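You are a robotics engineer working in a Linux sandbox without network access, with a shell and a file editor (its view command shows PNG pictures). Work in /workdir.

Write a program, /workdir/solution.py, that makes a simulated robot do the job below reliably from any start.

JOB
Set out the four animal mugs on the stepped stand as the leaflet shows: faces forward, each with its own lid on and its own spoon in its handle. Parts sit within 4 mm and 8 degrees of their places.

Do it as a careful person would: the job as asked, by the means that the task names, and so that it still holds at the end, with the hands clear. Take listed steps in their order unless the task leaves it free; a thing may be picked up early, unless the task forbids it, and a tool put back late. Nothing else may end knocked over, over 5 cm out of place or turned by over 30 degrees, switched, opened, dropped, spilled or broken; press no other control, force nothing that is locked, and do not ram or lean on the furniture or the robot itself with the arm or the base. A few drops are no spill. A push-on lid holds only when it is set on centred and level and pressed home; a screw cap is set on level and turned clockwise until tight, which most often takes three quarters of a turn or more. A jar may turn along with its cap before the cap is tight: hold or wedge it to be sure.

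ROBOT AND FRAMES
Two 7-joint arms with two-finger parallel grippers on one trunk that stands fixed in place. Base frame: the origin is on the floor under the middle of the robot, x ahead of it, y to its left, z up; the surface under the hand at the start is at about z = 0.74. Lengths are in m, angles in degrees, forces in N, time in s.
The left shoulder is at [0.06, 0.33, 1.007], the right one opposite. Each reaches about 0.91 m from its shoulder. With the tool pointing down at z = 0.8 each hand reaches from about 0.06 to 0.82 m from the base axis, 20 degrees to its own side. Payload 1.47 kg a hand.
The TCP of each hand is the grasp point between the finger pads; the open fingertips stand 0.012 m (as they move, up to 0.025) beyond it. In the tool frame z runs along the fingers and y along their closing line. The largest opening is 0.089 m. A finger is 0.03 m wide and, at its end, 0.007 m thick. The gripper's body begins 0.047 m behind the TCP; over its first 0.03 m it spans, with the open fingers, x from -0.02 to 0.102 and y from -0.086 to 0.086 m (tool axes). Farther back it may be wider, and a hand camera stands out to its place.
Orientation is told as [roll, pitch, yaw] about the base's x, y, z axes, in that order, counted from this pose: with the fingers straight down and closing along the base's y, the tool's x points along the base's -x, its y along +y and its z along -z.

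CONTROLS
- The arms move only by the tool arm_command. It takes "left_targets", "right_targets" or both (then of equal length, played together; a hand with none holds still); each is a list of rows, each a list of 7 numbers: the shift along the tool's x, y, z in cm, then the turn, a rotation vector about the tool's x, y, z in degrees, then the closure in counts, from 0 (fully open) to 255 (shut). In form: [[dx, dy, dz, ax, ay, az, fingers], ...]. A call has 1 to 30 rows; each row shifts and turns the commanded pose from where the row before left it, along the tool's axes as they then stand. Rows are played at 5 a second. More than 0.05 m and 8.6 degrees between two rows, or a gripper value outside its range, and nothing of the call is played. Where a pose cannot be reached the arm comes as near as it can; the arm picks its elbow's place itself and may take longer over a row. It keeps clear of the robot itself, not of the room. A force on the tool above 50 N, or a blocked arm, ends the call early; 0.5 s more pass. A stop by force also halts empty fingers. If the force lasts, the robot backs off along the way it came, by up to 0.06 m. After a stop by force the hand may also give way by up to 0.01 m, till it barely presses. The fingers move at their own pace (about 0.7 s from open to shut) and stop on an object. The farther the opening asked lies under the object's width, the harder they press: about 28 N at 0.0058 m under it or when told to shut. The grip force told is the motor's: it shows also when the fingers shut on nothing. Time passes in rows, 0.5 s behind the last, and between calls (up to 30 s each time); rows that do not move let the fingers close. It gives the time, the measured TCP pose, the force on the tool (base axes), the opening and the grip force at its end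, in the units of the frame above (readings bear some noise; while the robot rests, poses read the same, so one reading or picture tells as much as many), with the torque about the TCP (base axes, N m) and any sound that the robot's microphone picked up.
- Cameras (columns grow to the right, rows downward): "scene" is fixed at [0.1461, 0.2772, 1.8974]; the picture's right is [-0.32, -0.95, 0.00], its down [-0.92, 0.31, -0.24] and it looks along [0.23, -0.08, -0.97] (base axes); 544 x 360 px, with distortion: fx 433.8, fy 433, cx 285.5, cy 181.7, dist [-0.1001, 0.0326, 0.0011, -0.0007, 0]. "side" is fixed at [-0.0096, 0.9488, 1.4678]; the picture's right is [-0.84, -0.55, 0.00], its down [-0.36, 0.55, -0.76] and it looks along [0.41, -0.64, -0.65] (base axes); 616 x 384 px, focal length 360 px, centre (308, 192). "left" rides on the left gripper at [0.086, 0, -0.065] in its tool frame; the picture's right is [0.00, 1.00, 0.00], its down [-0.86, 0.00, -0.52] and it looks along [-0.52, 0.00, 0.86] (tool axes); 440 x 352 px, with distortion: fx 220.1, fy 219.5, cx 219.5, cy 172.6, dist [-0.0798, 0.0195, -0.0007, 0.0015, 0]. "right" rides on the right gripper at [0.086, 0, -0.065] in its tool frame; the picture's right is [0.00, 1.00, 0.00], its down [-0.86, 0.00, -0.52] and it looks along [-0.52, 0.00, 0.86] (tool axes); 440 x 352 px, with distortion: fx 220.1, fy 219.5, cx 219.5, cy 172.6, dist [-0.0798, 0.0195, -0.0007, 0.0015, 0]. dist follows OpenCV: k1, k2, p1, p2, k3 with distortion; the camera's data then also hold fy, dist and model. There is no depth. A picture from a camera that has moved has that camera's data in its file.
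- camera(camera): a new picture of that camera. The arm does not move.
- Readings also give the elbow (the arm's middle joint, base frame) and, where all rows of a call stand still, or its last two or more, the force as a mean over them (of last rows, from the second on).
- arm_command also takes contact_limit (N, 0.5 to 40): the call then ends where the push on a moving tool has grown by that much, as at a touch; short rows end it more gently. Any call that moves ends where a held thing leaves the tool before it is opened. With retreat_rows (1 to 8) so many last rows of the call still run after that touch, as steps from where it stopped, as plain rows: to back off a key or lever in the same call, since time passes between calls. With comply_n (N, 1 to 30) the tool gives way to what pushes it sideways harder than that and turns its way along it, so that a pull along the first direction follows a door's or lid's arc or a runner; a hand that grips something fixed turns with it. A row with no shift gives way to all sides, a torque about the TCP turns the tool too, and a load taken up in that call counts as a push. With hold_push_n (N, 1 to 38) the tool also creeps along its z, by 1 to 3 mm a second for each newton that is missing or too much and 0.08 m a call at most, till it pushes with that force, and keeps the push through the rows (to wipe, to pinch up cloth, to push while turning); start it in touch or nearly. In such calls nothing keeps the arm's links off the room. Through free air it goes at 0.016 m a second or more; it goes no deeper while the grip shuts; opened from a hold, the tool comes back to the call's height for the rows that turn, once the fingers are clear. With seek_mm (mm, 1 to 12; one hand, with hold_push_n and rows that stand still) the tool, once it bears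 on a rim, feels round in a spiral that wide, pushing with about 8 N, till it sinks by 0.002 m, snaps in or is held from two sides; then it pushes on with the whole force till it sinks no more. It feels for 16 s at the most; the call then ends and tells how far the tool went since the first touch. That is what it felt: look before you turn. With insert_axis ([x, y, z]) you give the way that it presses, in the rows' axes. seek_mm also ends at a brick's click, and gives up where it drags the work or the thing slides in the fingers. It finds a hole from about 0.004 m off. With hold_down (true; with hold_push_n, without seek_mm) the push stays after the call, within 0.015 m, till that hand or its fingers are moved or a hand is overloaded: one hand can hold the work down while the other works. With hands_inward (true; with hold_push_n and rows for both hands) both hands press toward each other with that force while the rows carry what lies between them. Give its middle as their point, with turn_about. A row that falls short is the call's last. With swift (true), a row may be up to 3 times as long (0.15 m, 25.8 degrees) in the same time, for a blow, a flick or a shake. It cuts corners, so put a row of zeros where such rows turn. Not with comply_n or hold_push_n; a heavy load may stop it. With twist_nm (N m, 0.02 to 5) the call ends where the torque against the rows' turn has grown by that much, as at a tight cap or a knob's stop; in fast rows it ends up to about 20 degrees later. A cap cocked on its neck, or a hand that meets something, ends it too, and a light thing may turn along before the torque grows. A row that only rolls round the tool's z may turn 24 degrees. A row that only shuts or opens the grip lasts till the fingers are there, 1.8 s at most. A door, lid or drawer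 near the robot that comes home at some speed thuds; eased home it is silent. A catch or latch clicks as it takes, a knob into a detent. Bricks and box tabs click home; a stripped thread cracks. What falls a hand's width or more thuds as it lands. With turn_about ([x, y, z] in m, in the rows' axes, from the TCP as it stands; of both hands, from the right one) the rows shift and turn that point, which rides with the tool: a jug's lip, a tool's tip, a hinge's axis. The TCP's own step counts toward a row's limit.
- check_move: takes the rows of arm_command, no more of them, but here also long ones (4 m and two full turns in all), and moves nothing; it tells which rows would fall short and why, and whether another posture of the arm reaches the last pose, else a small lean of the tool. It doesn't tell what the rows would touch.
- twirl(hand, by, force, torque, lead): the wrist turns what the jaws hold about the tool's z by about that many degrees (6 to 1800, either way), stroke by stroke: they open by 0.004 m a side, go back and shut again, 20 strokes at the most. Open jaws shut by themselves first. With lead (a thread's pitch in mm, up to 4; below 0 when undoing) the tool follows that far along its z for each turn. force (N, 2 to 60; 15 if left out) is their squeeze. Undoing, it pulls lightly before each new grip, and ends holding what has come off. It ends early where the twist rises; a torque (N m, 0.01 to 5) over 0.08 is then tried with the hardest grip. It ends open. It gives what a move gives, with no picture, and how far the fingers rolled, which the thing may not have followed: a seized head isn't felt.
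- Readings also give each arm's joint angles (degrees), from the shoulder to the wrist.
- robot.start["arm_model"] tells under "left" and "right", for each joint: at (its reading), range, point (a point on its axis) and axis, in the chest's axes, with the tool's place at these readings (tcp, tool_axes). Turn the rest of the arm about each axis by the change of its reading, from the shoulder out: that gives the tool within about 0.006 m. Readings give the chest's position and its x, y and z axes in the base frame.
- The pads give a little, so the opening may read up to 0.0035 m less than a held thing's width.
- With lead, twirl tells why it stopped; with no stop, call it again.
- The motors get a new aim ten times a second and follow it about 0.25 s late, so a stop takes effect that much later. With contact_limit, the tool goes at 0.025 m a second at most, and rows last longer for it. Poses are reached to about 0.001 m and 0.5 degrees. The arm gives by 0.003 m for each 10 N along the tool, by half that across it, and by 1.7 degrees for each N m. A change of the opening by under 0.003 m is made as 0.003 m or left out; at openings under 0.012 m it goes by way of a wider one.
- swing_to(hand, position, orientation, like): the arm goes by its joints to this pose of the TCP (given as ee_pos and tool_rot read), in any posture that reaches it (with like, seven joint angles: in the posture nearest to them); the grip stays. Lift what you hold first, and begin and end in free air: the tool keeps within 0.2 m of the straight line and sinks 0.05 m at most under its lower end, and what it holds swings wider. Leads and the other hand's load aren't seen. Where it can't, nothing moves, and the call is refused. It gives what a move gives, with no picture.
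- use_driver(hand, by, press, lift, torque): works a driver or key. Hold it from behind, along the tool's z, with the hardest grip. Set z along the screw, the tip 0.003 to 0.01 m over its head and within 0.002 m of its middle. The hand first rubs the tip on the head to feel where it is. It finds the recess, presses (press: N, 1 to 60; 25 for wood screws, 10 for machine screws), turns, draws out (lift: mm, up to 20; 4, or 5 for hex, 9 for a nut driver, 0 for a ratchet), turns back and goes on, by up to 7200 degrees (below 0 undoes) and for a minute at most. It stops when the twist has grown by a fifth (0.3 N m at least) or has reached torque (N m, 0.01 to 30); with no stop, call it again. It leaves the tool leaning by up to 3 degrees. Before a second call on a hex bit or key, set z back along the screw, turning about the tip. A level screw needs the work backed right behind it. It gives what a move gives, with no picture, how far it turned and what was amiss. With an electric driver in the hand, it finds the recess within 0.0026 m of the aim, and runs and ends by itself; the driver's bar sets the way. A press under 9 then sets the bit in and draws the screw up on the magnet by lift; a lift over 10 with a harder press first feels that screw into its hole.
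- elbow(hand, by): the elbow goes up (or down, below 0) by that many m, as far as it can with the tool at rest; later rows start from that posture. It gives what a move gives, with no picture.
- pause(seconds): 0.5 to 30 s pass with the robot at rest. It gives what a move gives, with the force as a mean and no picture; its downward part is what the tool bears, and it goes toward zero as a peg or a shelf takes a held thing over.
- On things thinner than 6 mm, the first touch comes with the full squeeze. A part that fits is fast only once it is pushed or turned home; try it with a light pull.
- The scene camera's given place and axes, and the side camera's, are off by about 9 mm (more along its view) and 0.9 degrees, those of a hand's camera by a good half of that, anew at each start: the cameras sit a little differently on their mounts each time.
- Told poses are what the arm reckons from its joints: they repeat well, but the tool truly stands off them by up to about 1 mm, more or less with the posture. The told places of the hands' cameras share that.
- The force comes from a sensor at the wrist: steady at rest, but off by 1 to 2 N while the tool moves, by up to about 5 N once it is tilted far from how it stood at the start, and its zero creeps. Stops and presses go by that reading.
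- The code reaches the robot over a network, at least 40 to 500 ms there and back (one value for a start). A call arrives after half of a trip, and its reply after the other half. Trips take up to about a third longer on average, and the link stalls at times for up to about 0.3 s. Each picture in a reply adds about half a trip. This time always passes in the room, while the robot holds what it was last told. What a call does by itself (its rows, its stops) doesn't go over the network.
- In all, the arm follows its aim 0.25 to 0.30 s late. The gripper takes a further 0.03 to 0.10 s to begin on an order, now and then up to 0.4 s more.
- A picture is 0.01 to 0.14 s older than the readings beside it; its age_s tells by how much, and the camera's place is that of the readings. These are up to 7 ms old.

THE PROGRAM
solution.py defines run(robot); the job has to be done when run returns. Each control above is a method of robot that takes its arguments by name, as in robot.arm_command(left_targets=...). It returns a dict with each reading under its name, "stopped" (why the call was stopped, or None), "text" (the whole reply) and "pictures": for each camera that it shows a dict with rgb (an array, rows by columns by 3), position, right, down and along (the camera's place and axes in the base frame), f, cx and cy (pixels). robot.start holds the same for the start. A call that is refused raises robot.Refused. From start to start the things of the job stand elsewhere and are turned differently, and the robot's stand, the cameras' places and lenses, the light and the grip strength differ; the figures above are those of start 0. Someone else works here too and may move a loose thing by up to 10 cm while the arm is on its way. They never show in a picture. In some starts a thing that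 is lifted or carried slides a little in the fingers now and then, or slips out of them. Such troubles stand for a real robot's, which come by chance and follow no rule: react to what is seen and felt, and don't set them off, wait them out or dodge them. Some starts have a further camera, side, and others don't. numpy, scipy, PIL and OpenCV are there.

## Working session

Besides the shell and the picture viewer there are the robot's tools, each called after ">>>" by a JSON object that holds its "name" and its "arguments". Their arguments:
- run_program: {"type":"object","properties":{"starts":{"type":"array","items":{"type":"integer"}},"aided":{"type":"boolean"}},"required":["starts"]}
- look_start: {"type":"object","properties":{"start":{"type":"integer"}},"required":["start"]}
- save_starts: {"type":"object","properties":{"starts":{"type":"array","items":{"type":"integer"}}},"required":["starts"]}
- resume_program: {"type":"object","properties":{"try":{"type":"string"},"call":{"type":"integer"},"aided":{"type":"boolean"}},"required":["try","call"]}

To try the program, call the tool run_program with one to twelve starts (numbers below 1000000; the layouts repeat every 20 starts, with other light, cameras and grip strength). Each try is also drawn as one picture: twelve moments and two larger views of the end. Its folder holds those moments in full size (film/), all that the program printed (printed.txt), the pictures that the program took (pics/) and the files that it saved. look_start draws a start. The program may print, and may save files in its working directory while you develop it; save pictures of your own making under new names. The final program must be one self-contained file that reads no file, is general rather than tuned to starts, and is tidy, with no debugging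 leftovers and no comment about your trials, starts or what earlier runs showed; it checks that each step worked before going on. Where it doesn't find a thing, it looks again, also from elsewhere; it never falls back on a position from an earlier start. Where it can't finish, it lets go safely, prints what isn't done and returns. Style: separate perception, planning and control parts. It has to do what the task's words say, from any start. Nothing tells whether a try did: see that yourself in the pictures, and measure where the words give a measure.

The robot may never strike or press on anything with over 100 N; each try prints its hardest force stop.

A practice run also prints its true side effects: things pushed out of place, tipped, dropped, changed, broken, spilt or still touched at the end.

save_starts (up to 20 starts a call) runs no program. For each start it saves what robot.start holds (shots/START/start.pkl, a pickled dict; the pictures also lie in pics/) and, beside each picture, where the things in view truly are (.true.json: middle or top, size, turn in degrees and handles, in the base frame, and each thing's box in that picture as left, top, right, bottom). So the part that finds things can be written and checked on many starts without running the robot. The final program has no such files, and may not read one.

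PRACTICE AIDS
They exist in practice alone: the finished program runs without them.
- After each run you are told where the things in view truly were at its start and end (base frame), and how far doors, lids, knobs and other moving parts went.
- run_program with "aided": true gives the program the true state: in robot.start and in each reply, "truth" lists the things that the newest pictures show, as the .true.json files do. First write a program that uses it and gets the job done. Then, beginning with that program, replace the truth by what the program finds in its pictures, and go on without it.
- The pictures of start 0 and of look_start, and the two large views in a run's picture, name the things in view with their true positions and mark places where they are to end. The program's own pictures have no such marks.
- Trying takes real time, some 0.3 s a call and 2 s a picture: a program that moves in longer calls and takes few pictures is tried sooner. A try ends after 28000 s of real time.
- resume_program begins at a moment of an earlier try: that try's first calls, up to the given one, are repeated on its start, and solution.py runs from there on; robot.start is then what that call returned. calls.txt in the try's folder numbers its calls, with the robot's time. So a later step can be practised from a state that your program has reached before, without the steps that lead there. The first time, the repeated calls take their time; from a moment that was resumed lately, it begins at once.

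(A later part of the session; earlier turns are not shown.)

```bash
cd /workdir; sed -n 1,400p src/b_perception.py
```

```text
# =============================================================================
# Perception
# =============================================================================

def ramp(values, low, high):
    return np.clip((values - low) / (high - low), 0, 1)


def sample(image, pixels):
    """The image's values at an array of rows of pixel positions; zero outside it."""
    return cv2.remap(image, pixels.astype(np.float32), None, cv2.INTER_LINEAR)


class Camera:
    """What a hand camera's pictures share: how it sits on its mount, and its colour cast."""

    def __init__(self):
        self.mount = np.eye(4)
        self.calibrated = False
        self.wood = None  # the table's chroma


class View:
    """A picture without lens distortion, with maps of its tints and edges."""
    BORDER = 16

    def __init__(self, camera, picture, tool, opening):
        self.camera = camera
        self.told = shift(*picture["position"])
        axes = np.array([picture["right"], picture["down"], picture["along"]]).T
        self.told[:3, :3] = Rotation.from_matrix(axes).as_matrix()
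        self.focal = picture["f"]
        self.centre = np.array([picture["cx"], picture["cy"]]) + self.BORDER
        lens = [[picture["f"], 0, picture["cx"]], [0, picture.get("fy", picture["f"]), picture["cy"]], [0, 0, 1]]
        self.lens = np.array([[self.focal, 0, self.centre[0]], [0, self.focal, self.centre[1]], [0, 0, 1]])
        rows, columns = picture["rgb"].shape[:2]
        u, v = cv2.initUndistortRectifyMap(np.array(lens), np.array(picture.get("dist", np.zeros(5))), None, self.lens,
                                           (columns + 2 * self.BORDER, rows + 2 * self.BORDER), cv2.CV_32FC1)
        self.rgb = cv2.remap(picture["rgb"].astype(np.float32), u, v, cv2.INTER_CUBIC,
                             borderMode=cv2.BORDER_REPLICATE).clip(0, 255)
        framed = (u > 2) & (u < columns - 3) & (v > 2) & (v < 0.915 * rows)
        self.free = (framed & ~self.fingers(tool, opening)).astype(np.float32)
        self.legible = self.free * ramp(self.rgb.max(2), 254, 244).clip(0.03, 1)  # clipped colours mislead
        self.tints = self.find_tints()
        self.grain = self.find_grain()

    @property
    def pose(self):
        return self.told @ self.camera.mount

    def pixels(self, seen):
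        """Where points given in the camera's frame show."""
        return self.centre + self.focal * seen[..., :2] / np.maximum(seen[..., 2:], 1e-3)

    def project(self, points):
        return self.pixels(carry(inverse(self.pose), points))

    def level(self, height):
        """The homography from x and y on a level plane to the picture."""
        return self.lens @ (inverse(self.pose) @ shift(z=height))[:3, [0, 1, 3]]

    def cover(self, clouds, margin=0):
        """Mask of the picture within the hulls of clouds of points in the camera's frame."""
        mask = np.zeros(self.rgb.shape[:2], np.uint8)
        for seen in clouds:
            if (seen[:, 2] > 0.005).any():
                hull = cv2.convexHull(self.pixels(seen).clip(-4000, 4000).round().astype(np.int32))
                cv2.fillConvexPoly(mask, hull, 1)
        return cv2.dilate(mask, cv2.getStructuringElement(cv2.MORPH_ELLIPSE, (2 * margin + 1,) * 2)) > 0

    def silhouette(self, things, margin=0):
        return self.cover([carry(inverse(self.pose) @ thing.pose, piece.points)
                           for thing in things for piece in shape_of(thing.kind, thing.animal).pieces], margin)

    def fingers(self, tool, opening):
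        to_camera = inverse(self.pose) @ tool
        links = [finger_points(opening, side, outline) for side in (-1, 1)
                 for outline in (FINGER_OUTLINE[:8], FINGER_OUTLINE[6:])]
        return self.cover([carry(to_camera, link) for link in links], 4 if self.camera.calibrated else 18)

    def find_tints(self):
        """How much each pixel looks like each glaze, pale or wooden, judged against the table's colour."""
        logs = np.log(cv2.GaussianBlur(self.rgb, (0, 0), 0.8) + 4)
        chroma = logs[..., :2] - logs[..., 1:]
        if self.camera.wood is None:
            on_table = self.project(grid(np.arange(0.25, 0.7, 0.01), np.arange(-0.3, 0.75, 0.01), [TABLE]))[None]
            found = sample(chroma, on_table)[sample(self.legible, on_table) > 0.9]
            found = found[found.sum(1) > np.percentile(found.sum(1), 40)]
            found = found[::1 + len(found) // 600]
            alike = np.linalg.norm(found[:, None] - found, axis=2) < 0.05
            self.camera.wood = found[alike[np.argmax(alike.sum(1))]].mean(0)
        chroma -= self.camera.wood - (0.24, 0.32)  # now zero for white
        warm, red = chroma @ np.float32([0.6, 0.8]), chroma @ np.float32([0.8, -0.6])
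        lit = ramp(self.rgb.max(2), 18, 36)
        pale = ramp(warm, 0.30, 0.16) * ramp(np.abs(red), 0.16, 0.08) * lit
        return {"frog": ramp(-red, 0.12, 0.3) * lit, "fox": ramp(warm, 0.53, 0.68) * ramp(red, -0.1, 0) * lit,
                "bunny": ramp(red, 0.08, 0.17) * ramp(warm, 0.5, 0.38) * lit,
                "koala": pale * ramp(warm, 0.14, 0.02), "pale": pale,
                "wood": ramp(np.abs(warm - 0.4), 0.22, 0.14) * ramp(np.abs(red), 0.14, 0.08) * lit}

    def find_grain(self):
        """The direction of the edges as a double-angle vector, whose length tells how clear they are."""
        smooth = cv2.GaussianBlur(self.rgb, (0, 0), 0.8)
        scale = 8 * (cv2.GaussianBlur(smooth, (0, 0), 2) + 20)
        du, dv = cv2.Sobel(smooth, -1, 1, 0) / scale, cv2.Sobel(smooth, -1, 0, 1) / scale
        tensor = cv2.GaussianBlur(np.dstack([(du * du).sum(2), (dv * dv).sum(2), (du * dv).sum(2)]), (0, 0), 0.9)
        uu, vv, uv = np.moveaxis(tensor, 2, 0)
        return np.dstack([uu - vv, 2 * uv]) * (self.free / (uu + vv + 0.06 ** 2))[..., None]

    def edges(self, pixels, normals, reach):
        """How far along each normal the nearest clear edge lies, and how clear it is."""
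        steps = np.arange(-reach - 3, reach + 3.1, 0.5)
        profile = sample(self.rgb, pixels[:, None] + steps[:, None] * normals[:, None])
        slope = 2 * gaussian_filter1d(profile, 1.4, axis=1, order=1) / (profile.mean(1, keepdims=True) + 20)
        slope, steps = np.linalg.norm(slope, axis=2)[:, 4:-4], steps[4:-4]
        left, middle, right = slope[:, :-2], slope[:, 1:-1], slope[:, 2:]
        peaks = middle * ((middle >= left) & (middle > right))
        best = np.arange(len(pixels)), np.argmax(peaks * np.exp(-(steps[1:-1] / reach) ** 2), axis=1)
        bend = np.minimum(left - 2 * middle + right, -1e-9)[best]
        return steps[1:-1][best[1]] + (0.25 * (left - right)[best] / bend).clip(-0.5, 0.5), peaks[best]


# --- Models of the things, and their outlines in a view ----------------------

class Piece:
    """A convex piece of a thing's shape."""

    def __init__(self, *clouds):
        self.points = np.vstack(clouds)
        self.planes = np.unique(ConvexHull(self.points).equations.round(5), axis=0)
        self.centre = (self.points.min(0) + self.points.max(0)) / 2
        self.radius = np.linalg.norm(self.points - self.centre, axis=1).max()

    def hides(self, points, eye, slack):
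        """Which points lie behind or in this piece, made smaller by `slack`, as seen from the eye."""
        hidden = np.linalg.norm(np.cross(unit(points - eye), self.centre - eye), axis=1) < self.radius - slack
        if hidden.any():
            start = points[hidden] @ self.planes[:, :3].T + self.planes[:, 3] + slack
            end = self.planes[:, :3] @ eye + self.planes[:, 3] + slack
            crossing = start / np.where(start == end, 1e-12, start - end)
            enters = np.where(start > 0, np.where(end > 0, np.inf, crossing), 0).max(1)
            hidden[hidden] = enters < np.where(end > 0, crossing, 1).min(1, where=start <= 0, initial=1)
        return hidden


@dataclass
class Shape:
    pieces: list
    creases: list = field(default_factory=list)  # closed loops that show as edges inside the silhouette
    up: np.ndarray = field(default_factory=lambda: UP)  # the side from which the creases show


def lathe(*levels, x=0.0):
    """A round piece from pairs of height and radius."""
    return Piece(*[circle(x, 0, z, r, 48 if r > 0.02 else 20) for z, r in levels])


def loft(levels, side=1):
    """A piece from level ellipses, in millimetres: height, middle's x, half width and half depth."""
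    return Piece(*[(circle(0, 0, 0, 1, 16) * (a, b, 1) + (side * x, 0, z)) / 1000 for z, x, a, b in levels])


def box(x, y, z, frame=np.eye(4)):
    return Piece(carry(frame, grid(x, y, z)))


def rectangle(x, y, z):
    return grid(x, y, [z])[[0, 1, 3, 2]]


EARS = {
    "bunny": [(14, 27.7, 5.1, 2.3), (22.3, 29.1, 6.2, 3.5), (28.2, 29.7, 6.8, 3.7), (37.5, 31.2, 4, 2.2),
              (43.6, 32.4, 2, 1.1)],
    "frog": [(12.8, 27.9, 6.9, 3.1), (19.6, 28.2, 9.3, 5), (24.8, 28.6, 6.6, 3.6), (28.8, 29.5, 3.6, 2)],
    "fox": [(12.8, 27, 11.1, 5.3), (24.6, 28.6, 7.4, 3.6), (35.1, 31.3, 1, 0.4)],
    "koala": [(13.2, 28.3, 8.1, 4), (21.5, 28.8, 11.2, 6.1), (28.7, 29, 8.7, 4.2), (33.9, 30.2, 4.8, 2.7)],
}
SPOON_BOWL = [(72, 0, 3.3, 2), (81, 0, 9, 3.8), (90, 0, 11.7, 3.8), (101, 0, 9.3, 3), (109.3, 0, 3.2, 1)]


@functools.lru_cache(maxsize=None)
def shape_of(kind, animal):
    if kind == "mug":
        return Shape([lathe((0, 0.032), (0.010, 0.036), (0.03, 0.0378), (MUG_HEIGHT, MUG_RADIUS)),
                      lathe((0.0105, TUBE_RADIUS), (TUBE_TOP, TUBE_RADIUS), x=TUBE_X)],
                     [circle(0, 0, MUG_HEIGHT, MUG_RADIUS, 48), circle(0, 0, MUG_HEIGHT, MUG_BORE, 48),
                      circle(TUBE_X, 0, TUBE_TOP, TUBE_RADIUS, 20), circle(TUBE_X, 0, 0.0658, TUBE_BORE, 20)])
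    if kind == "handle":
        return Shape(shape_of("mug", animal).pieces[1:], shape_of("mug", animal).creases[2:])
    if kind == "mouth":
        return Shape([lathe((TUBE_TOP - 0.002, TUBE_RADIUS), (TUBE_TOP, TUBE_RADIUS), x=TUBE_X)],
                     shape_of("mug", animal).creases[3:])
    if kind == "filled handle":
        handle, spoon = shape_of("handle", animal), shape_of("spoon", animal)
        return Shape(handle.pieces + [Piece(piece.points + (TUBE_X, 0, SPOON_SEAT)) for piece in spoon.pieces],
                     handle.creases)
    if kind == "lid":
        return Shape([lathe((LID_EDGE - 0.0005, LID_RADIUS), (LID_EDGE, LID_RADIUS), (0.018, 0.012)),
                      lathe((0.016, 0.008), (0.0337, 0.0088), (KNOB_TOP - 0.001, 0.004)),
                      loft(EARS[animal], 1), loft(EARS[animal], -1)])
    if kind == "spoon":
        return Shape([lathe((0, 0.0032), (0.075, 0.0033)), loft(SPOON_BOWL)])
    if kind in FALLEN:
        sort, laid = FALLEN[kind]
        return Shape([Piece(carry(laid, piece.points)) for piece in shape_of(sort, animal).pieces],
                     [carry(laid, loop) for loop in shape_of(sort, animal).creases], laid[:3, 2])
    if kind == "stand":
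        (x, y), (low, high) = STAND_HALF, STEP_EDGES
        return Shape([box((-x, x), (-y, 0.01), (0, low)), box((-x, x), (RISER, y), (0, high))],
                     [rectangle((-x, x), (-y, y), low), rectangle((-x, x), (RISER, y), high)]
                     + [circle(u, v, z + 0.0003, r, 48) for u, v, z in RINGS.values() for r in RING_RADII])
    if kind == "block":
        return Shape([box((-0.1045, 0.1045), (-0.0275, 0.0275), (0, SOCKET_FLOOR))]
                     + [lathe((0.007, 0.012), (SOCKET_TOP, 0.012), x=x) for x in SOCKETS],
                     [circle(x, 0, SOCKET_TOP, r, 20) for x in SOCKETS for r in (0.005, 0.012)])
    if kind == "leaflet":
        width, height = LEAFLET_SIZE
        return Shape([box((-width / 2, width / 2), (0, 0.002), (0, height), turn(x=-LEAFLET_LEAN))])
    if kind == "carton":
        width, depth, height = CARTON_SIZE
        return Shape([box((-width / 2, width / 2), (0, depth), (0, height))])
    return Shape([])


def hidden_by(things, points, eye, slack):
    """Which of the points the things hide from the eye."""
    hidden = np.zeros(len(points), bool)
    for thing in things:
        pieces = shape_of(thing.kind, thing.animal).pieces
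        if thing.animal and not (
                np.linalg.norm(np.cross(unit(points - eye), thing.pose[:3, 3] - eye), axis=1) < 0.12).any():
            continue
        to_thing = inverse(thing.pose)
        local, local_eye = carry(to_thing, points), carry(to_thing, eye)
        for piece in pieces:
            hidden |= piece.hides(local, local_eye, slack)
    return hidden


def outline(view, thing, others=(), spacing=2.5):
    """Points (in the thing's frame) on the edges that it shows in a view, and their normals in the picture."""
    shape, to_camera = shape_of(thing.kind, thing.animal), inverse(view.pose) @ thing.pose
    loops = list(shape.creases)
    for piece in shape.pieces:
        pixels = view.pixels(carry(to_camera, piece.points)).astype(np.float32)
        loops.append(piece.points[cv2.convexHull(pixels, returnPoints=False)[:, 0]])
    starts, ends = np.vstack(loops), np.vstack([np.roll(loop, -1, 0) for loop in loops])
    seen = carry(to_camera, np.stack([starts, ends]))
    ways = np.diff(view.pixels(seen), axis=0)[0] * (seen[..., 2].min(0) > 0.03)[:, None]
    travelled = np.r_[0, np.cumsum(np.linalg.norm(ways, axis=1))]
    spacing *= 1 if thing.animal else 2
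    at = np.interp(np.arange(spacing / 2, travelled[-1], spacing), travelled, np.arange(len(travelled)))
    index = at.astype(int)
    points = starts[index] + (at - index)[:, None] * (ends - starts)[index]
    normals = unit(ways[index]) @ [[0, -1], [1, 0]]
    good = np.zeros(len(points), bool)
    if len(points):
        good = sample(view.free, view.pixels(carry(to_camera, points))[None])[0] > 0.99
    if good.any():
        creased = index[good, None] < sum(map(len, shape.creases))
        placed, eye = carry(thing.pose, points[good] + 0.0025 * shape.up * creased), view.pose[:3, 3]
        good[good] = ~(hidden_by([thing], placed, eye, 0.0003)
                       | hidden_by([t for t in others if t is not thing], placed, eye, -0.0005))
    return points[good], normals[good]


# --- Fitting models to edges -------------------------------------------------

def edge_scores(views, thing, others, offsets):
    """How well the pictures' edges run along the thing's outline, for each shift of the thing."""
    total, count = np.zeros(len(offsets)), 0
    for view in views:
        points, normals = outline(view, thing, others)
        if len(points):
            grain = sample(view.grain, view.project(carry(thing.pose, points) + offsets[:, None]))
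            total += (grain * np.c_[normals[:, 0] ** 2 - normals[:, 1] ** 2, 2 * normals.prod(1)]).sum((1, 2))
            count += len(points)
    return total / (count + 20)


def spread(span, step):
    return np.arange(-round(span / step), round(span / step) + 1) * step


def align(views, thing, others, offsets, turns, doubt=np.inf):
    """Shifts the thing by one of the offsets, and turns it by so many degrees, to where it matches best.

    A shift as long as the doubt, and a wide turn where the turns lie around the believed one, have to match better.
    """
    toll = 0.002 if min(turns) < 0 else 0
    start, found = thing.pose, []
    for angle in turns:
        thing.pose = start @ turn(z=angle * DEG)
        scores = edge_scores(views, thing, others, offsets) - 0.035 * np.linalg.norm(offsets, axis=1) / doubt
        found.append((scores.max() - toll * abs(angle), shift(*offsets[scores.argmax()]) @ thing.pose))
    thing.pose = max(found, key=lambda pair: pair[0])[1]


# How far a pose may be off, as shifts along and turns about the thing's own axes.
STANDING = np.array([0.01, 0.01, 1e-5, 1e-5, 1e-5, 20 * DEG])
UNTURNED = np.array([0.002, 0.002, 1e-5, 1e-5, 1e-5, 1e-5])
NUDGED = np.array([0.002, 0.0003, 1e-5, 1e-5, 1e-5, 3 * DEG])
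HELD = np.array([0.002, 0.002, 0.004, 1.5 * DEG, 1.5 * DEG, 5 * DEG])
HELD_EDGE_ON = np.array([1e-5, 0.001, 0.003, 1 * DEG, 1e-5, 1e-5])
MOUNT_PLAY = np.array([0.005, 0.005, 0.005, 0.6 * DEG, 0.6 * DEG, 0.6 * DEG])


def fit(views, doubts, others=(), cameras=(), reaches=(2.5, 2, 1.5, 1.5), pivot=np.zeros(3)):
    """Refines the poses of things, and the mounts of the given cameras, on the edges in the views.

    `doubts` tells for each thing how far its pose may be off, as a shift and a turn about the pivot.
    """
    unknowns = list(doubts) + list(cameras)
    anchors = [thing.pose @ shift(*pivot) for thing in doubts] + [camera.mount for camera in cameras]
    stiffness = np.concatenate(list(doubts.values()) + [MOUNT_PLAY] * len(cameras)) ** -2.0
    state = np.zeros((len(unknowns), 6))
    for reach in reaches:
        matches = []
        for view, thing in itertools.product(views, doubts):
            points, normals = outline(view, thing, others)
            if len(points) > 5:
                pixels = view.project(carry(thing.pose, points))
                offsets, strengths = view.edges(pixels, normals, reach)
                matches.append((view, thing, points, normals, (pixels * normals).sum(1) + offsets,
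                                ramp(strengths, 0.02, 0.15)))
        for _ in range(5):
            normal, pull = np.diag(stiffness), -stiffness * state.ravel()
            for view, thing, points, normals, targets, weights in matches:
                to_camera = inverse(view.pose) @ thing.pose
                seen = carry(to_camera, points)
                errors = (view.pixels(seen) * normals).sum(1) - targets
                slopes = np.c_[normals, -(normals * seen[:, :2]).sum(1) / seen[:, 2]] * view.focal / seen[:, 2:]
                own = slopes @ to_camera[:3, :3]
                rates = np.zeros((len(points), len(unknowns), 6))
                rates[:, unknowns.index(thing)] = np.c_[own, np.cross(points - pivot, own)]
                if view.camera in cameras:
                    rates[:, unknowns.index(view.camera)] = -np.c_[slopes, np.cross(seen, slopes)]
                rates = rates.reshape(len(points), -1)
                weighted = rates.T * weights / (1 + (errors / (0.35 * reach)) ** 2)
                normal += weighted @ rates
                pull -= weighted @ errors
            state += np.linalg.solve(normal, pull).reshape(-1, 6)
            for unknown, anchor, step in zip(unknowns, anchors, state):
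                if unknown in cameras:
                    unknown.mount = anchor @ nudge(step)
                else:
                    unknown.pose = anchor @ nudge(step) @ shift(*-pivot)


# --- Finding things by their tints -------------------------------------------

def disc(x, y, z, radius):
    return np.vstack([circle(x, y, z, radius * share, count) for share, count in ((0.35, 5), (0.7, 10), (1, 15))])


def strip(x, y, z):
    """Points on a level patch over the given spans."""
    return grid(*(np.linspace(low, high, 1 + int((high - low) / 0.008)) for low, high in (x, y)), [z])


def template_of(kind, animal):
    """What a thing looks like: level groups of points, each with a tint and its weight for or against."""
    if kind == "mug":
        return [(animal, 0.5, circle(0, 0, MUG_HEIGHT, 0.035, 32)), (animal, 0.3, circle(0, 0, 0.04, 0.037, 32)),
                (animal, 0.4, circle(TUBE_X, 0, TUBE_TOP, 0.006, 8)), ("pale", 0.4, disc(0, 0, MUG_HEIGHT, 0.024)),
                (animal, -0.4, disc(0, 0, MUG_HEIGHT, 0.024)), (animal, -0.6, circle(0, 0, 0.06, 0.058, 32)[3:-2])]
    if kind in ("face-up mug", "face-down mug"):
        x, _, z = carry(FALLEN[kind][1], np.array([TUBE_X, 0, 0]))
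        return [(animal, 0.9, strip((-0.033, 0.033), (-0.033, 0.024), MUG_RADIUS)),
                (animal, 0.4, strip((x, x), (-0.02, 0.028), z)),
                (animal, -0.3, strip((1.4 * x, 1.4 * x), (-0.03, 0.03), z)),
                (animal, -0.5, strip((-0.9 * x, -0.9 * x), (-0.03, 0.03), MUG_RADIUS)),
                (animal, -0.5, grid(np.arange(-0.03, 0.031, 0.01), (-0.06, 0.06), [MUG_RADIUS]))]
    if kind == "lid":
        return [(animal, 1.0, disc(0, 0, 0.013, 0.033)), (animal, -1.0, circle(0, 0, LID_EDGE, 0.048, 32))]
    tint = "pale" if animal == "koala" else animal  # a thin grey stem blurs into the wood behind it
    if kind == "lying spoon":
        return [(tint, 0.7, strip((0, 0), (-0.05, 0.02), 0.004)), (tint, 0.6, disc(0, 0.036, 0.004, 0.009)),
                (tint, -0.9, grid((-0.014, 0.014), np.arange(-0.05, 0.02, 0.008), [0.004])),
                (tint, -0.6, circle(0, 0.036, 0.004, 0.026, 16))]
    if kind == "spoon":
        return ([(tint, 0.2, np.array([[0, 0, z]])) for z in (0.045, 0.06, 0.075, 0.087, 0.1)]
                + [(tint, -0.4, circle(0, 0, z, 0.022, 12)) for z in (0.06, 0.087)])
    if kind == "stand":
        (x, y), (low, high) = STAND_HALF, STEP_EDGES
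        around = strip((-x - 0.02, x + 0.02), (-y - 0.02, y + 0.02), 0.04)
        return ([(animal, 0.3, circle(*RINGS[animal], 0.039, 32)) for animal in ANIMALS if animal != "koala"]
                + [("pale", 0.5, strip((-x, x), (0, y), high)), ("pale", 0.5, strip((-x, x), (-y, 0), low)),
                   ("pale", -1.0, around[(np.abs(around[:, :2]) > (x + 0.008, y + 0.008)).any(1)])])
    if kind == "leaflet":
        half, slope = LEAFLET_SIZE[0] / 2, np.tan(LEAFLET_LEAN)
        return ([("pale", 0.25, strip((-half, half), (slope * z,) * 2, z)) for z in (0.006, 0.04, 0.1, 0.16)]
                + [("pale", -0.8, strip((-half, half), (-0.025, -0.008), 0))]
                + [("pale", -0.4, strip(span, (0, 0.02), 0.015))
                   for span in ((-half - 0.03, -half - 0.008), (half + 0.008, half + 0.03))])
    label = 0.1  # the carton's label
    return ([("pale", 0.34, strip((-label, label), (0, 0), z)) for z in (0.02, 0.04, 0.06)]
            + [("pale", -0.7, strip((-label, label), (0.01, 0.05), CARTON_SIZE[2])),
```

```bash
cd /workdir; sed -n 400,760p src/b_perception.py
```

```text
            + [("pale", -0.7, strip((-label, label), (0.01, 0.05), CARTON_SIZE[2])),
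               ("pale", -0.5, strip((-label, label), (-0.03, -0.01), 0))]
            + [("pale", -0.3, strip((x, x + 0.016), (0, 0), 0.04)) for x in (-0.13, 0.114)])


class Chart:
    """A plan of the table, or of the part around a spot, on which the views' tints are laid level by level."""
    CELL = 0.004
    REACH = (0.1, -0.6), (1.1, 1.0)  # the corners of the area in front of the robot

    def __init__(self, views, around=None, masked=()):
        low, high = self.REACH if around is None else (around - 0.22, around + 0.22)
        self.views, self.low = views, np.array(low)
        self.size = tuple(int(n) for n in (np.array(high) - low) / self.CELL)
        self.spots = self.low + self.CELL * np.indices(self.size).T
        self.weights = [view.legible * ~view.silhouette(masked, 2) for view in views]
        self.layers = {}

    def layer(self, tint, height):
        if (tint, height) not in self.layers:
            cells = np.array([[self.CELL, 0, self.low[0]], [0, self.CELL, self.low[1]], [0, 0, 1]])
            total = 0
            for view, weight in zip(self.views, self.weights):
                homography = view.level(height) @ cells
                ahead = np.indices(self.size).T @ homography[2, :2] + homography[2, 2] > 0.03
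                total += ahead[..., None] * cv2.warpPerspective(np.dstack([view.tints[tint] * weight, weight]), homography,
                                                                self.size, flags=cv2.INTER_LINEAR | cv2.WARP_INVERSE_MAP)
            self.layers[tint, height] = total[..., 0] / np.maximum(total[..., 1], 0.5)
        return self.layers[tint, height]

    def gather(self, layer, points, yaw):
        """For each spot, the layer's mean over the points as they lie around that spot."""
        cells = np.round(carry(turn(z=yaw), points)[:, :2] / self.CELL).astype(int)
        half = np.abs(cells).max()
        kernel = np.zeros((2 * half + 1,) * 2, np.float32)
        np.add.at(kernel, (half + cells[:, 1], half + cells[:, 0]), 1 / len(cells))
        return cv2.filter2D(layer, -1, kernel, borderType=cv2.BORDER_CONSTANT)

    def scores(self, template, yaws, level=TABLE):
        """How well a template matches, for each yaw and spot."""
        return np.array([sum(weight * self.gather(self.layer(tint, level + points[0, 2]), points, yaw)
                             for tint, weight, points in template) for yaw in yaws])

    def peaks(self, scores, yaws, count, level=TABLE, allowed=None):
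        """The best few poses, well apart from each other, with their scores."""
        best, found = scores.max(0), []
        if allowed is not None:
            best[~allowed] = -np.inf
        for _ in range(count):
            row, column = np.unravel_index(best.argmax(), best.shape)
            if best[row, column] > 0:
                spot = self.spots[row, column]
                found.append((best[row, column], upright(*spot, level, yaws[scores[:, row, column].argmax()])))
                best[np.linalg.norm(self.spots - spot, axis=2) < 0.03] = -np.inf
        return found


# --- Which side of a lid is its front ----------------------------------------

# The marks on the front of the ears: how far they stand out, their half width and half height,
# and how they differ from the glaze in the logarithms of red, green and blue.
MARKS = {"frog": (0.0052, 0.003, 0.004, (0, -1.6, 0)), "bunny": (0.004, 0.003, 0.004, (0, 1.4, 1.4)),
         "fox": (0.0045, 0.003, 0.004, (0, 0, 1.0)), "koala": (0.0061, 0.001, 0.003, (2.0, 2.0, 2.0))}
UNSEEN_MARKS = 0.55  # between a front's strength and a back's


def mark_strengths(view, lid, others):
    """How clearly each ear in sight bears a mark on the side that is turned to the camera; 1 is clear."""
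    depth, width, height, contrast = MARKS[lid.animal]
    side = np.sign(carry(inverse(lid.pose), view.pose[:3, 3])[1])
    middle, flanks = grid((-0.3, 0.3), [0], (-0.4, 0, 0.4)), grid((-1.6, 1.6), [0], (-0.4, 0, 0.4))
    patches = grid(np.linspace(-0.0008, 0.0008, 5), [0], (-0.001, 0, 0.001))[:, None] + np.vstack(
        [middle, flanks]) * (width, 0, height)
    strengths = []
    for x in (-0.0284, 0.0284):
        points = carry(lid.pose, (patches + (x, side * depth, 0.022)).reshape(-1, 3))
        pixels = view.project(points).reshape(len(patches), -1, 2)
        if sample(view.free, pixels).min() > 0.99 and not hidden_by(
                [t for t in others if t is not lid], points, view.pose[:3, 3], -0.001).any():
            shade = np.log(sample(view.rgb, pixels) + 4) @ contrast
            strengths.append((shade[:, :6].mean(1) - shade[:, 6:].mean(1)).max())
    return strengths


# --- Keeping the world up to date --------------------------------------------

def glaze_share(views, part, others):
    """The share of the part's visible surface that has its own tint."""
    own = seen = 0
    for view in views:
        eye = view.pose[:3, 3]
        ahead = [t for t in others if t is not part and (t.kind, part.kind) != ("stand", "mug")
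                 and np.linalg.norm(t.pose[:3, 3] - eye) < np.linalg.norm(part.pose[:3, 3] - eye) + 0.02]
        hollow = [carry(inverse(view.pose) @ part.pose, circle(0, 0, MUG_HEIGHT, MUG_BORE, 24))] * (part.kind == "mug")
        weights = view.legible * (view.silhouette([part]) & ~view.silhouette(ahead) & ~view.cover(hollow))
        own, seen = own + (weights * view.tints[part.animal]).sum(), seen + weights.sum()
    return (own + 10) / (seen + 20)


def best_views(views, thing, count):
    """The views that show most of the thing."""
    sizes = [len(outline(view, thing)[0]) for view in views]
    return [views[i] for i in np.argsort(sizes)[::-1][:count] if sizes[i] > 10]


class Perception:
    """Finds and measures the things of a world in views."""
    FACING_ROBOT = np.arange(-134, -45, 2) * DEG
    LEAST_MATCH = {"mug": 0.33, "face-up mug": 0.33, "face-down mug": 0.33, "handle": 0.2, "lid": 0.28,
                   "spoon": 0.12, "lying spoon": 0.25, "stand": 0.4, "block": 0.21}

    def __init__(self, world):
        self.world = world
        self.cameras = {"left": Camera(), "right": Camera()}
        self.table = None  # its outline

    def match(self, views, thing, span=0.0):
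        """How well the pictures' edges bear the thing out, within a span of its pose: 0 by chance, 1 at best."""
        offsets = grid(spread(span, 0.001), spread(span, 0.001), [0])
        return edge_scores(views, thing, self.world.known(), offsets).max()

    def shows(self, views, thing):
        """Whether the thing, or a mug or lid on it, is seen where it is believed to be."""
        if thing.kind == "spoon":
            return any(self.match([view], thing, 0.003) > self.LEAST_MATCH["spoon"]
                       and glaze_share([view], thing, self.world.known()) > 0.25 for view in views)
        if thing.kind == "mug" and self.lacks_handle(views, thing):
            return False
        return self.match(views, thing, 0.003) > self.LEAST_MATCH[thing.kind] or any(
            self.shows(views, rider) for rider in self.world.riders(thing) if rider.kind != "spoon")

    def lacks_handle(self, views, mug):
        """Whether the views that show the place of a mug's handle well enough show no handle there."""
        handle = Thing("handle", mug.animal, mug.pose)
        matches = [self.match([view], handle, 0.002) for view in views
                   if len(outline(view, handle, self.world.known())[0]) > 24]
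        return max(matches, default=1.0) < self.LEAST_MATCH["handle"]

    def belies(self, view, thing):
        """Whether a view shows enough of a thing's place to tell that it is not there."""
        return len(outline(view, thing, self.world.known())[0]) > 40 and self.match([view], thing, 0.003) < 0.16

    def refine(self, views, thing, doubts, span, turns):
        """Fits a standing thing within a span of its believed pose, turned by one of the turns; gives its match."""
        views, others = best_views(views, thing, 5), self.world.known()
        if not views:
            return 0.0
        step = max(0.001, min(apart(view.pose, thing.pose)[0] / view.focal for view in views))
        offsets = grid(*(spread(min(span, 3 * doubt), step) for doubt in doubts[:2]), [0]) @ thing.pose[:3, :3].T
        if thing.kind == "lid":
            align(views, thing, others, offsets, [0], doubts[0])
            fit(views, {thing: UNTURNED}, others, reaches=(2,))
            offsets = np.zeros((1, 3))
        align(views, thing, others, offsets, turns if doubts[5] > DEG else [0], doubts[0])
        fit(views, {thing: doubts}, others)
        return self.match(views, thing)

    def register(self, views, thing):
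        """For a thing on display, shifts the display to where the views show the stand: their errors then cancel."""
        if self.world.on_display(thing):
            self.measure(views, self.world.stand, UNTURNED)

    def measure(self, views, thing, doubts=STANDING):
        """Corrects the pose of a standing thing; tells whether it is there."""
        self.register(views, thing)
        before = thing.pose
        self.refine(views, thing, doubts, 0.006, range(-12, 13, 3))
        found, after, thing.pose = self.shows(views, thing), thing.pose, before
        if found:
            self.world.move(thing, after)
        return found

    def measure_mouth(self, view, mug):
        """Corrects the place of a mug by its handle's mouth, which a lid does not hide."""
        self.register([view], mug)
        mouth = Thing("mouth", mug.animal, mug.pose)
        fit([view], {mouth: UNTURNED}, self.world.known([mug]), reaches=(3, 2, 1.5, 1.5))
        self.world.move(mug, mouth.pose)

    def measure_nudge(self, views, mug, spoon):
        """Corrects the pose of a mug that a spoon may have turned or shifted on its way in."""
        self.register(views, mug)
        handle, others = Thing("filled handle", mug.animal, mug.pose), self.world.known([mug, spoon])
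        align(views, handle, others, spread(0.004, 0.001)[:, None] * mug.pose[:3, 0], range(-8, 9))
        fit(views, {handle: NUDGED}, others)
        self.world.move(mug, handle.pose)

    def recognise(self, views, thing):
        """Whether the thing is still there; one that stands bare and free is measured too."""
        if thing.kind in ("spoon", "stand") or (thing.kind == "mug" and self.world.riders(thing)):
            return self.shows(views, thing)
        return self.measure(views, thing)

    def measure_held(self, view, part, tool):
        """Corrects the pose of a held part, which may have slid between the pads."""
        before, others = part.pose, self.world.known()
        pivot = carry(inverse(part.pose), tool[:3, 3])
        if part.kind == "spoon" or part.kind in FALLEN:
            doubts = HELD_EDGE_ON if part.kind == "spoon" else HELD
            fit([view], {part: doubts}, others, reaches=(4, 3, 2, 1.5), pivot=pivot)
        else:
            offsets = grid(spread(0.005, 0.001), spread(0.001, 0.001), spread(0.016, 0.001)) @ tool[:3, :3].T
            align([view], part, others, offsets, range(-9, 10, 3))
            fit([view], {part: HELD}, others, reaches=(5, 4, 3, 2, 1.5), pivot=pivot)
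        if self.match([view], part) < self.LEAST_MATCH[part.kind]:
            part.pose = before

    def choose(self, views, thing, peaks, span=0.01, least=0.3):
        """Gives the thing the pose, out of those that its tints suggest, that fits best, if any does; and its merit."""
        found, turns = [(least, None)], range(0, 180, 4) if thing.kind == "lid" else range(-12, 13, 2)
        peaks = sorted(peaks, key=lambda peak: -peak[0])[:6]
        for score, thing.pose in peaks:
            if score > 0.6 * peaks[0][0]:
                match = self.refine(views, thing, STANDING, span, turns)
                if match > 0.6 * self.LEAST_MATCH.get(thing.kind, 0) and (
                        not thing.animal or self.shows(best_views(views, thing, 5), thing)):
                    found.append((np.sqrt(match * min(score, 1)), thing.pose))
        merit, thing.pose = max(found, key=lambda pair: pair[0])
        return 0.0 if thing.pose is None else merit

    def on_table(self, chart, margin):
        mask = np.zeros(chart.spots.shape[:2], np.uint8)
        cv2.fillConvexPoly(mask, ((self.table - chart.low) / chart.CELL).round().astype(np.int32), 1)
        return cv2.distanceTransform(mask, cv2.DIST_L2, 3) * chart.CELL > margin

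    def room(self, chart, thing, level):
        """The spots within the arms' reach where a thing could rest at a level without being inside another."""
        points, others = np.insert(chart.spots, 2, level, axis=2)[:, :, None], self.world.known([thing])
        near = np.linalg.norm(points[..., :2] - self.world.shoulders[:, :2], axis=3).min(2) < ARM_REACH
        borne = self.on_table(chart, 0.01) if level == TABLE else clearance(points, others, table=False) < 0.003
        return near & borne & (clearance(points + 0.03 * UP, others, table=False) > 0.022)

    def find_table(self, views):
        chart = Chart(views)
        wood = cv2.morphologyEx((chart.layer("wood", TABLE) > 0.5).astype(np.uint8), cv2.MORPH_OPEN, np.ones((3, 3)))
        joined = cv2.morphologyEx(wood, cv2.MORPH_CLOSE, np.ones((9, 9)))
        count, labels, sizes, _ = cv2.connectedComponentsWithStats(joined)
        if count < 2:
            raise Setback("the table is not in sight")
        top = chart.spots[labels == 1 + np.argmax(sizes[1:, cv2.CC_STAT_AREA])]
        self.table = cv2.boxPoints(cv2.minAreaRect(top.astype(np.float32)))

    def find_stand(self, views):
        """Finds the stand, and by it roughly how cameras sit that are not calibrated yet."""
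        stand, chart, yaws = self.world.stand, Chart(views), np.arange(0, 360, 4) * DEG
        cameras = [camera for camera in self.cameras.values() if not camera.calibrated]
        for _, stand.pose in chart.peaks(chart.scores(template_of("stand", None), yaws), yaws, 1,
                                         allowed=self.on_table(chart, 0.08)):
            fit(views, {stand: STANDING}, cameras=cameras, reaches=(10, 8, 6, 4, 3, 2))
            if self.match(views, stand) < 0.25:
                stand.pose = None
                for camera in cameras:
                    camera.mount = np.eye(4)

    def find_backdrop(self, views, thing):
        """Finds the leaflet or the carton, which the hands have to keep clear of."""
        chart = Chart(views, masked=self.world.known())
        scores = chart.scores(template_of(thing.kind, None), self.FACING_ROBOT)
        self.choose(views, thing, chart.peaks(scores, self.FACING_ROBOT, 2, allowed=self.on_table(chart, 0.06)))

    def find_part(self, views, part, spot=None):
        """Finds a mug or a lid, anywhere or around a spot; gives the merit of its pose. A lid may be on its mug."""
        mug, lid = (self.world.part(kind, part.animal) for kind in ("mug", "lid"))
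        chart = Chart(views, spot)
        rests = [(level, self.room(chart, part, level)) for level in (TABLE, TABLE + LOW_STEP, TABLE + HIGH_STEP)]
        if part is lid and mug.pose is not None:
            rests.append((mug.pose[2, 3] + LID_SEAT, np.linalg.norm(chart.spots - mug.pose[:2, 3], axis=2) < 0.008))
        elif part is lid and spot is not None:
            rests += [(level + LID_SEAT, room) for level, room in rests]
        template, yaws = template_of(part.kind, part.animal), np.arange(0, 1 if part is lid else 360, 10) * DEG
        peaks = [peak for level, room in rests if room.any()
                 for peak in chart.peaks(chart.scores(template, yaws, level), yaws, 4, level, room)]
        if part is mug and lid.pose is not None and lid.pose[2, 3] > TABLE + HIGH_STEP + 0.001:
            peaks = [(1.0, lid.pose @ shift(z=-LID_SEAT) @ turn(z=yaw * DEG)) for yaw in (0, 180, -24, 24, 156, 204)]
        return self.choose(views, part, peaks)

    def find_spoons(self, views):
        """Finds the block by its row of spoons, and which spoon stands where in it."""
        block, spoons = self.world.block, [t for t in self.world.missing() if t.kind == "spoon"]
        chart = Chart(views, masked=self.world.known([block]))
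        singles = [chart.scores(template_of("spoon", p.animal), [0], TABLE + SOCKET_FLOOR)[0] for p in spoons]
        sockets = grid(SOCKETS, [0], [0])

        def seating(pose):
            """For a block at a pose: each spoon, the socket that suits it best, and how well."""
            cells = (carry(pose, sockets)[None, :, :2] - chart.low) / chart.CELL
            fits = np.array([sample(cv2.dilate(single, np.ones((3, 3))), cells)[0] for single in singles]).clip(0)
            return [(spoons[i], SOCKETS[j], fits[i, j]) for i, j in zip(*linear_sum_assignment(-np.sqrt(fits)))]

        if block.pose is None:
            any_spoon = np.sqrt(np.max(singles, axis=0).clip(0))
            scores = np.array([chart.gather(any_spoon, sockets, yaw) for yaw in self.FACING_ROBOT])
            peaks = [(np.mean([np.sqrt(seat[2]) for seat in seating(pose)]) ** 2, pose) for _, pose in chart.peaks(
                scores, self.FACING_ROBOT, 12, allowed=self.room(chart, block, TABLE))]
            if not self.choose(views, block, peaks, span=0.006, least=0.2):
                return
        for spoon, socket, score in seating(block.pose):
            spoon.pose = block.pose @ shift(socket, 0, SOCKET_FLOOR) @ turn(x=SPOON_LEAN)
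            if score < 0.12 or not self.shows(views, spoon):
                spoon.pose = None

    def find_in_handles(self, views, spoon):
        for spoon.pose in self.world.empty_handles():
            if self.match(views, spoon, 0.002) > 2 * self.LEAST_MATCH["spoon"] and self.shows(views, spoon):
                return
        spoon.pose = None

    def find_fallen_spoons(self, views, spot=None):
        """Finds missing spoons that lie flat on the table, anywhere or around a spot."""
        yaws = np.arange(0, 360, 10) * DEG
        for spoon in [thing for thing in self.world.missing() if thing.kind == "lying spoon"]:
            chart = Chart(views, spot, masked=self.world.known())
            scores = chart.scores(template_of(spoon.kind, spoon.animal), yaws)
            self.choose(views, spoon, chart.peaks(scores, yaws, 4, allowed=self.on_table(chart, 0.01)), least=0.4)

    def find_fallen_mugs(self, views, spot=None):
        """Finds missing mugs that lie on their side, anywhere or around a spot."""
        for mug in [thing for thing in self.world.missing() if thing.kind == "mug"]:
            found = []
            for lying in (self.world.part(kind, mug.animal) for kind in ("face-up mug", "face-down mug")):
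                found.append((self.find_part(views, lying, spot), lying, lying.pose))
                lying.pose = None
            _, lying, lying.pose = max(found, key=lambda option: option[0])

    def find_missing(self, views, spot=None):
        """Looks in the views for whatever has no known place, anywhere or around a spot."""
        world = self.world
        if self.table is None:
            self.find_table(views)
        if world.stand.pose is None:
            self.find_stand(views)
        for thing in (world.leaflet, world.carton):
            if thing.pose is None:
                self.find_backdrop(views, thing)
        for kind, animal in itertools.product(("lid", "mug"), ("frog", "bunny", "fox", "koala")):
            if world.part(kind, animal) in world.missing():
                self.find_part(views, world.part(kind, animal), spot)
        for thing in world.missing():
            if thing.kind == "spoon" and world.block.pose is not None:
                self.find_in_handles(views, thing)
        if any(thing.kind == "spoon" for thing in world.missing()):
            self.find_spoons(views)

    def calibrate(self, views):
        """Fits the cameras' mounts together with the things that have clear edges, and drops what does not fit."""
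        world = self.world
        things = [t for t in world.known() if t.kind in ("stand", "mug", "lid")]
        fit(views, {t: STANDING for t in things}, world.known(), list(self.cameras.values()),
            reaches=(5, 3, 2, 1.5, 1.5))
        for camera in self.cameras.values():
            camera.calibrated = True
        for thing in things:
            if thing.animal and not self.shows(best_views(views, thing, 5), thing):
                thing.pose = None
        if world.block.pose is not None:
            self.measure(views, world.block)
```

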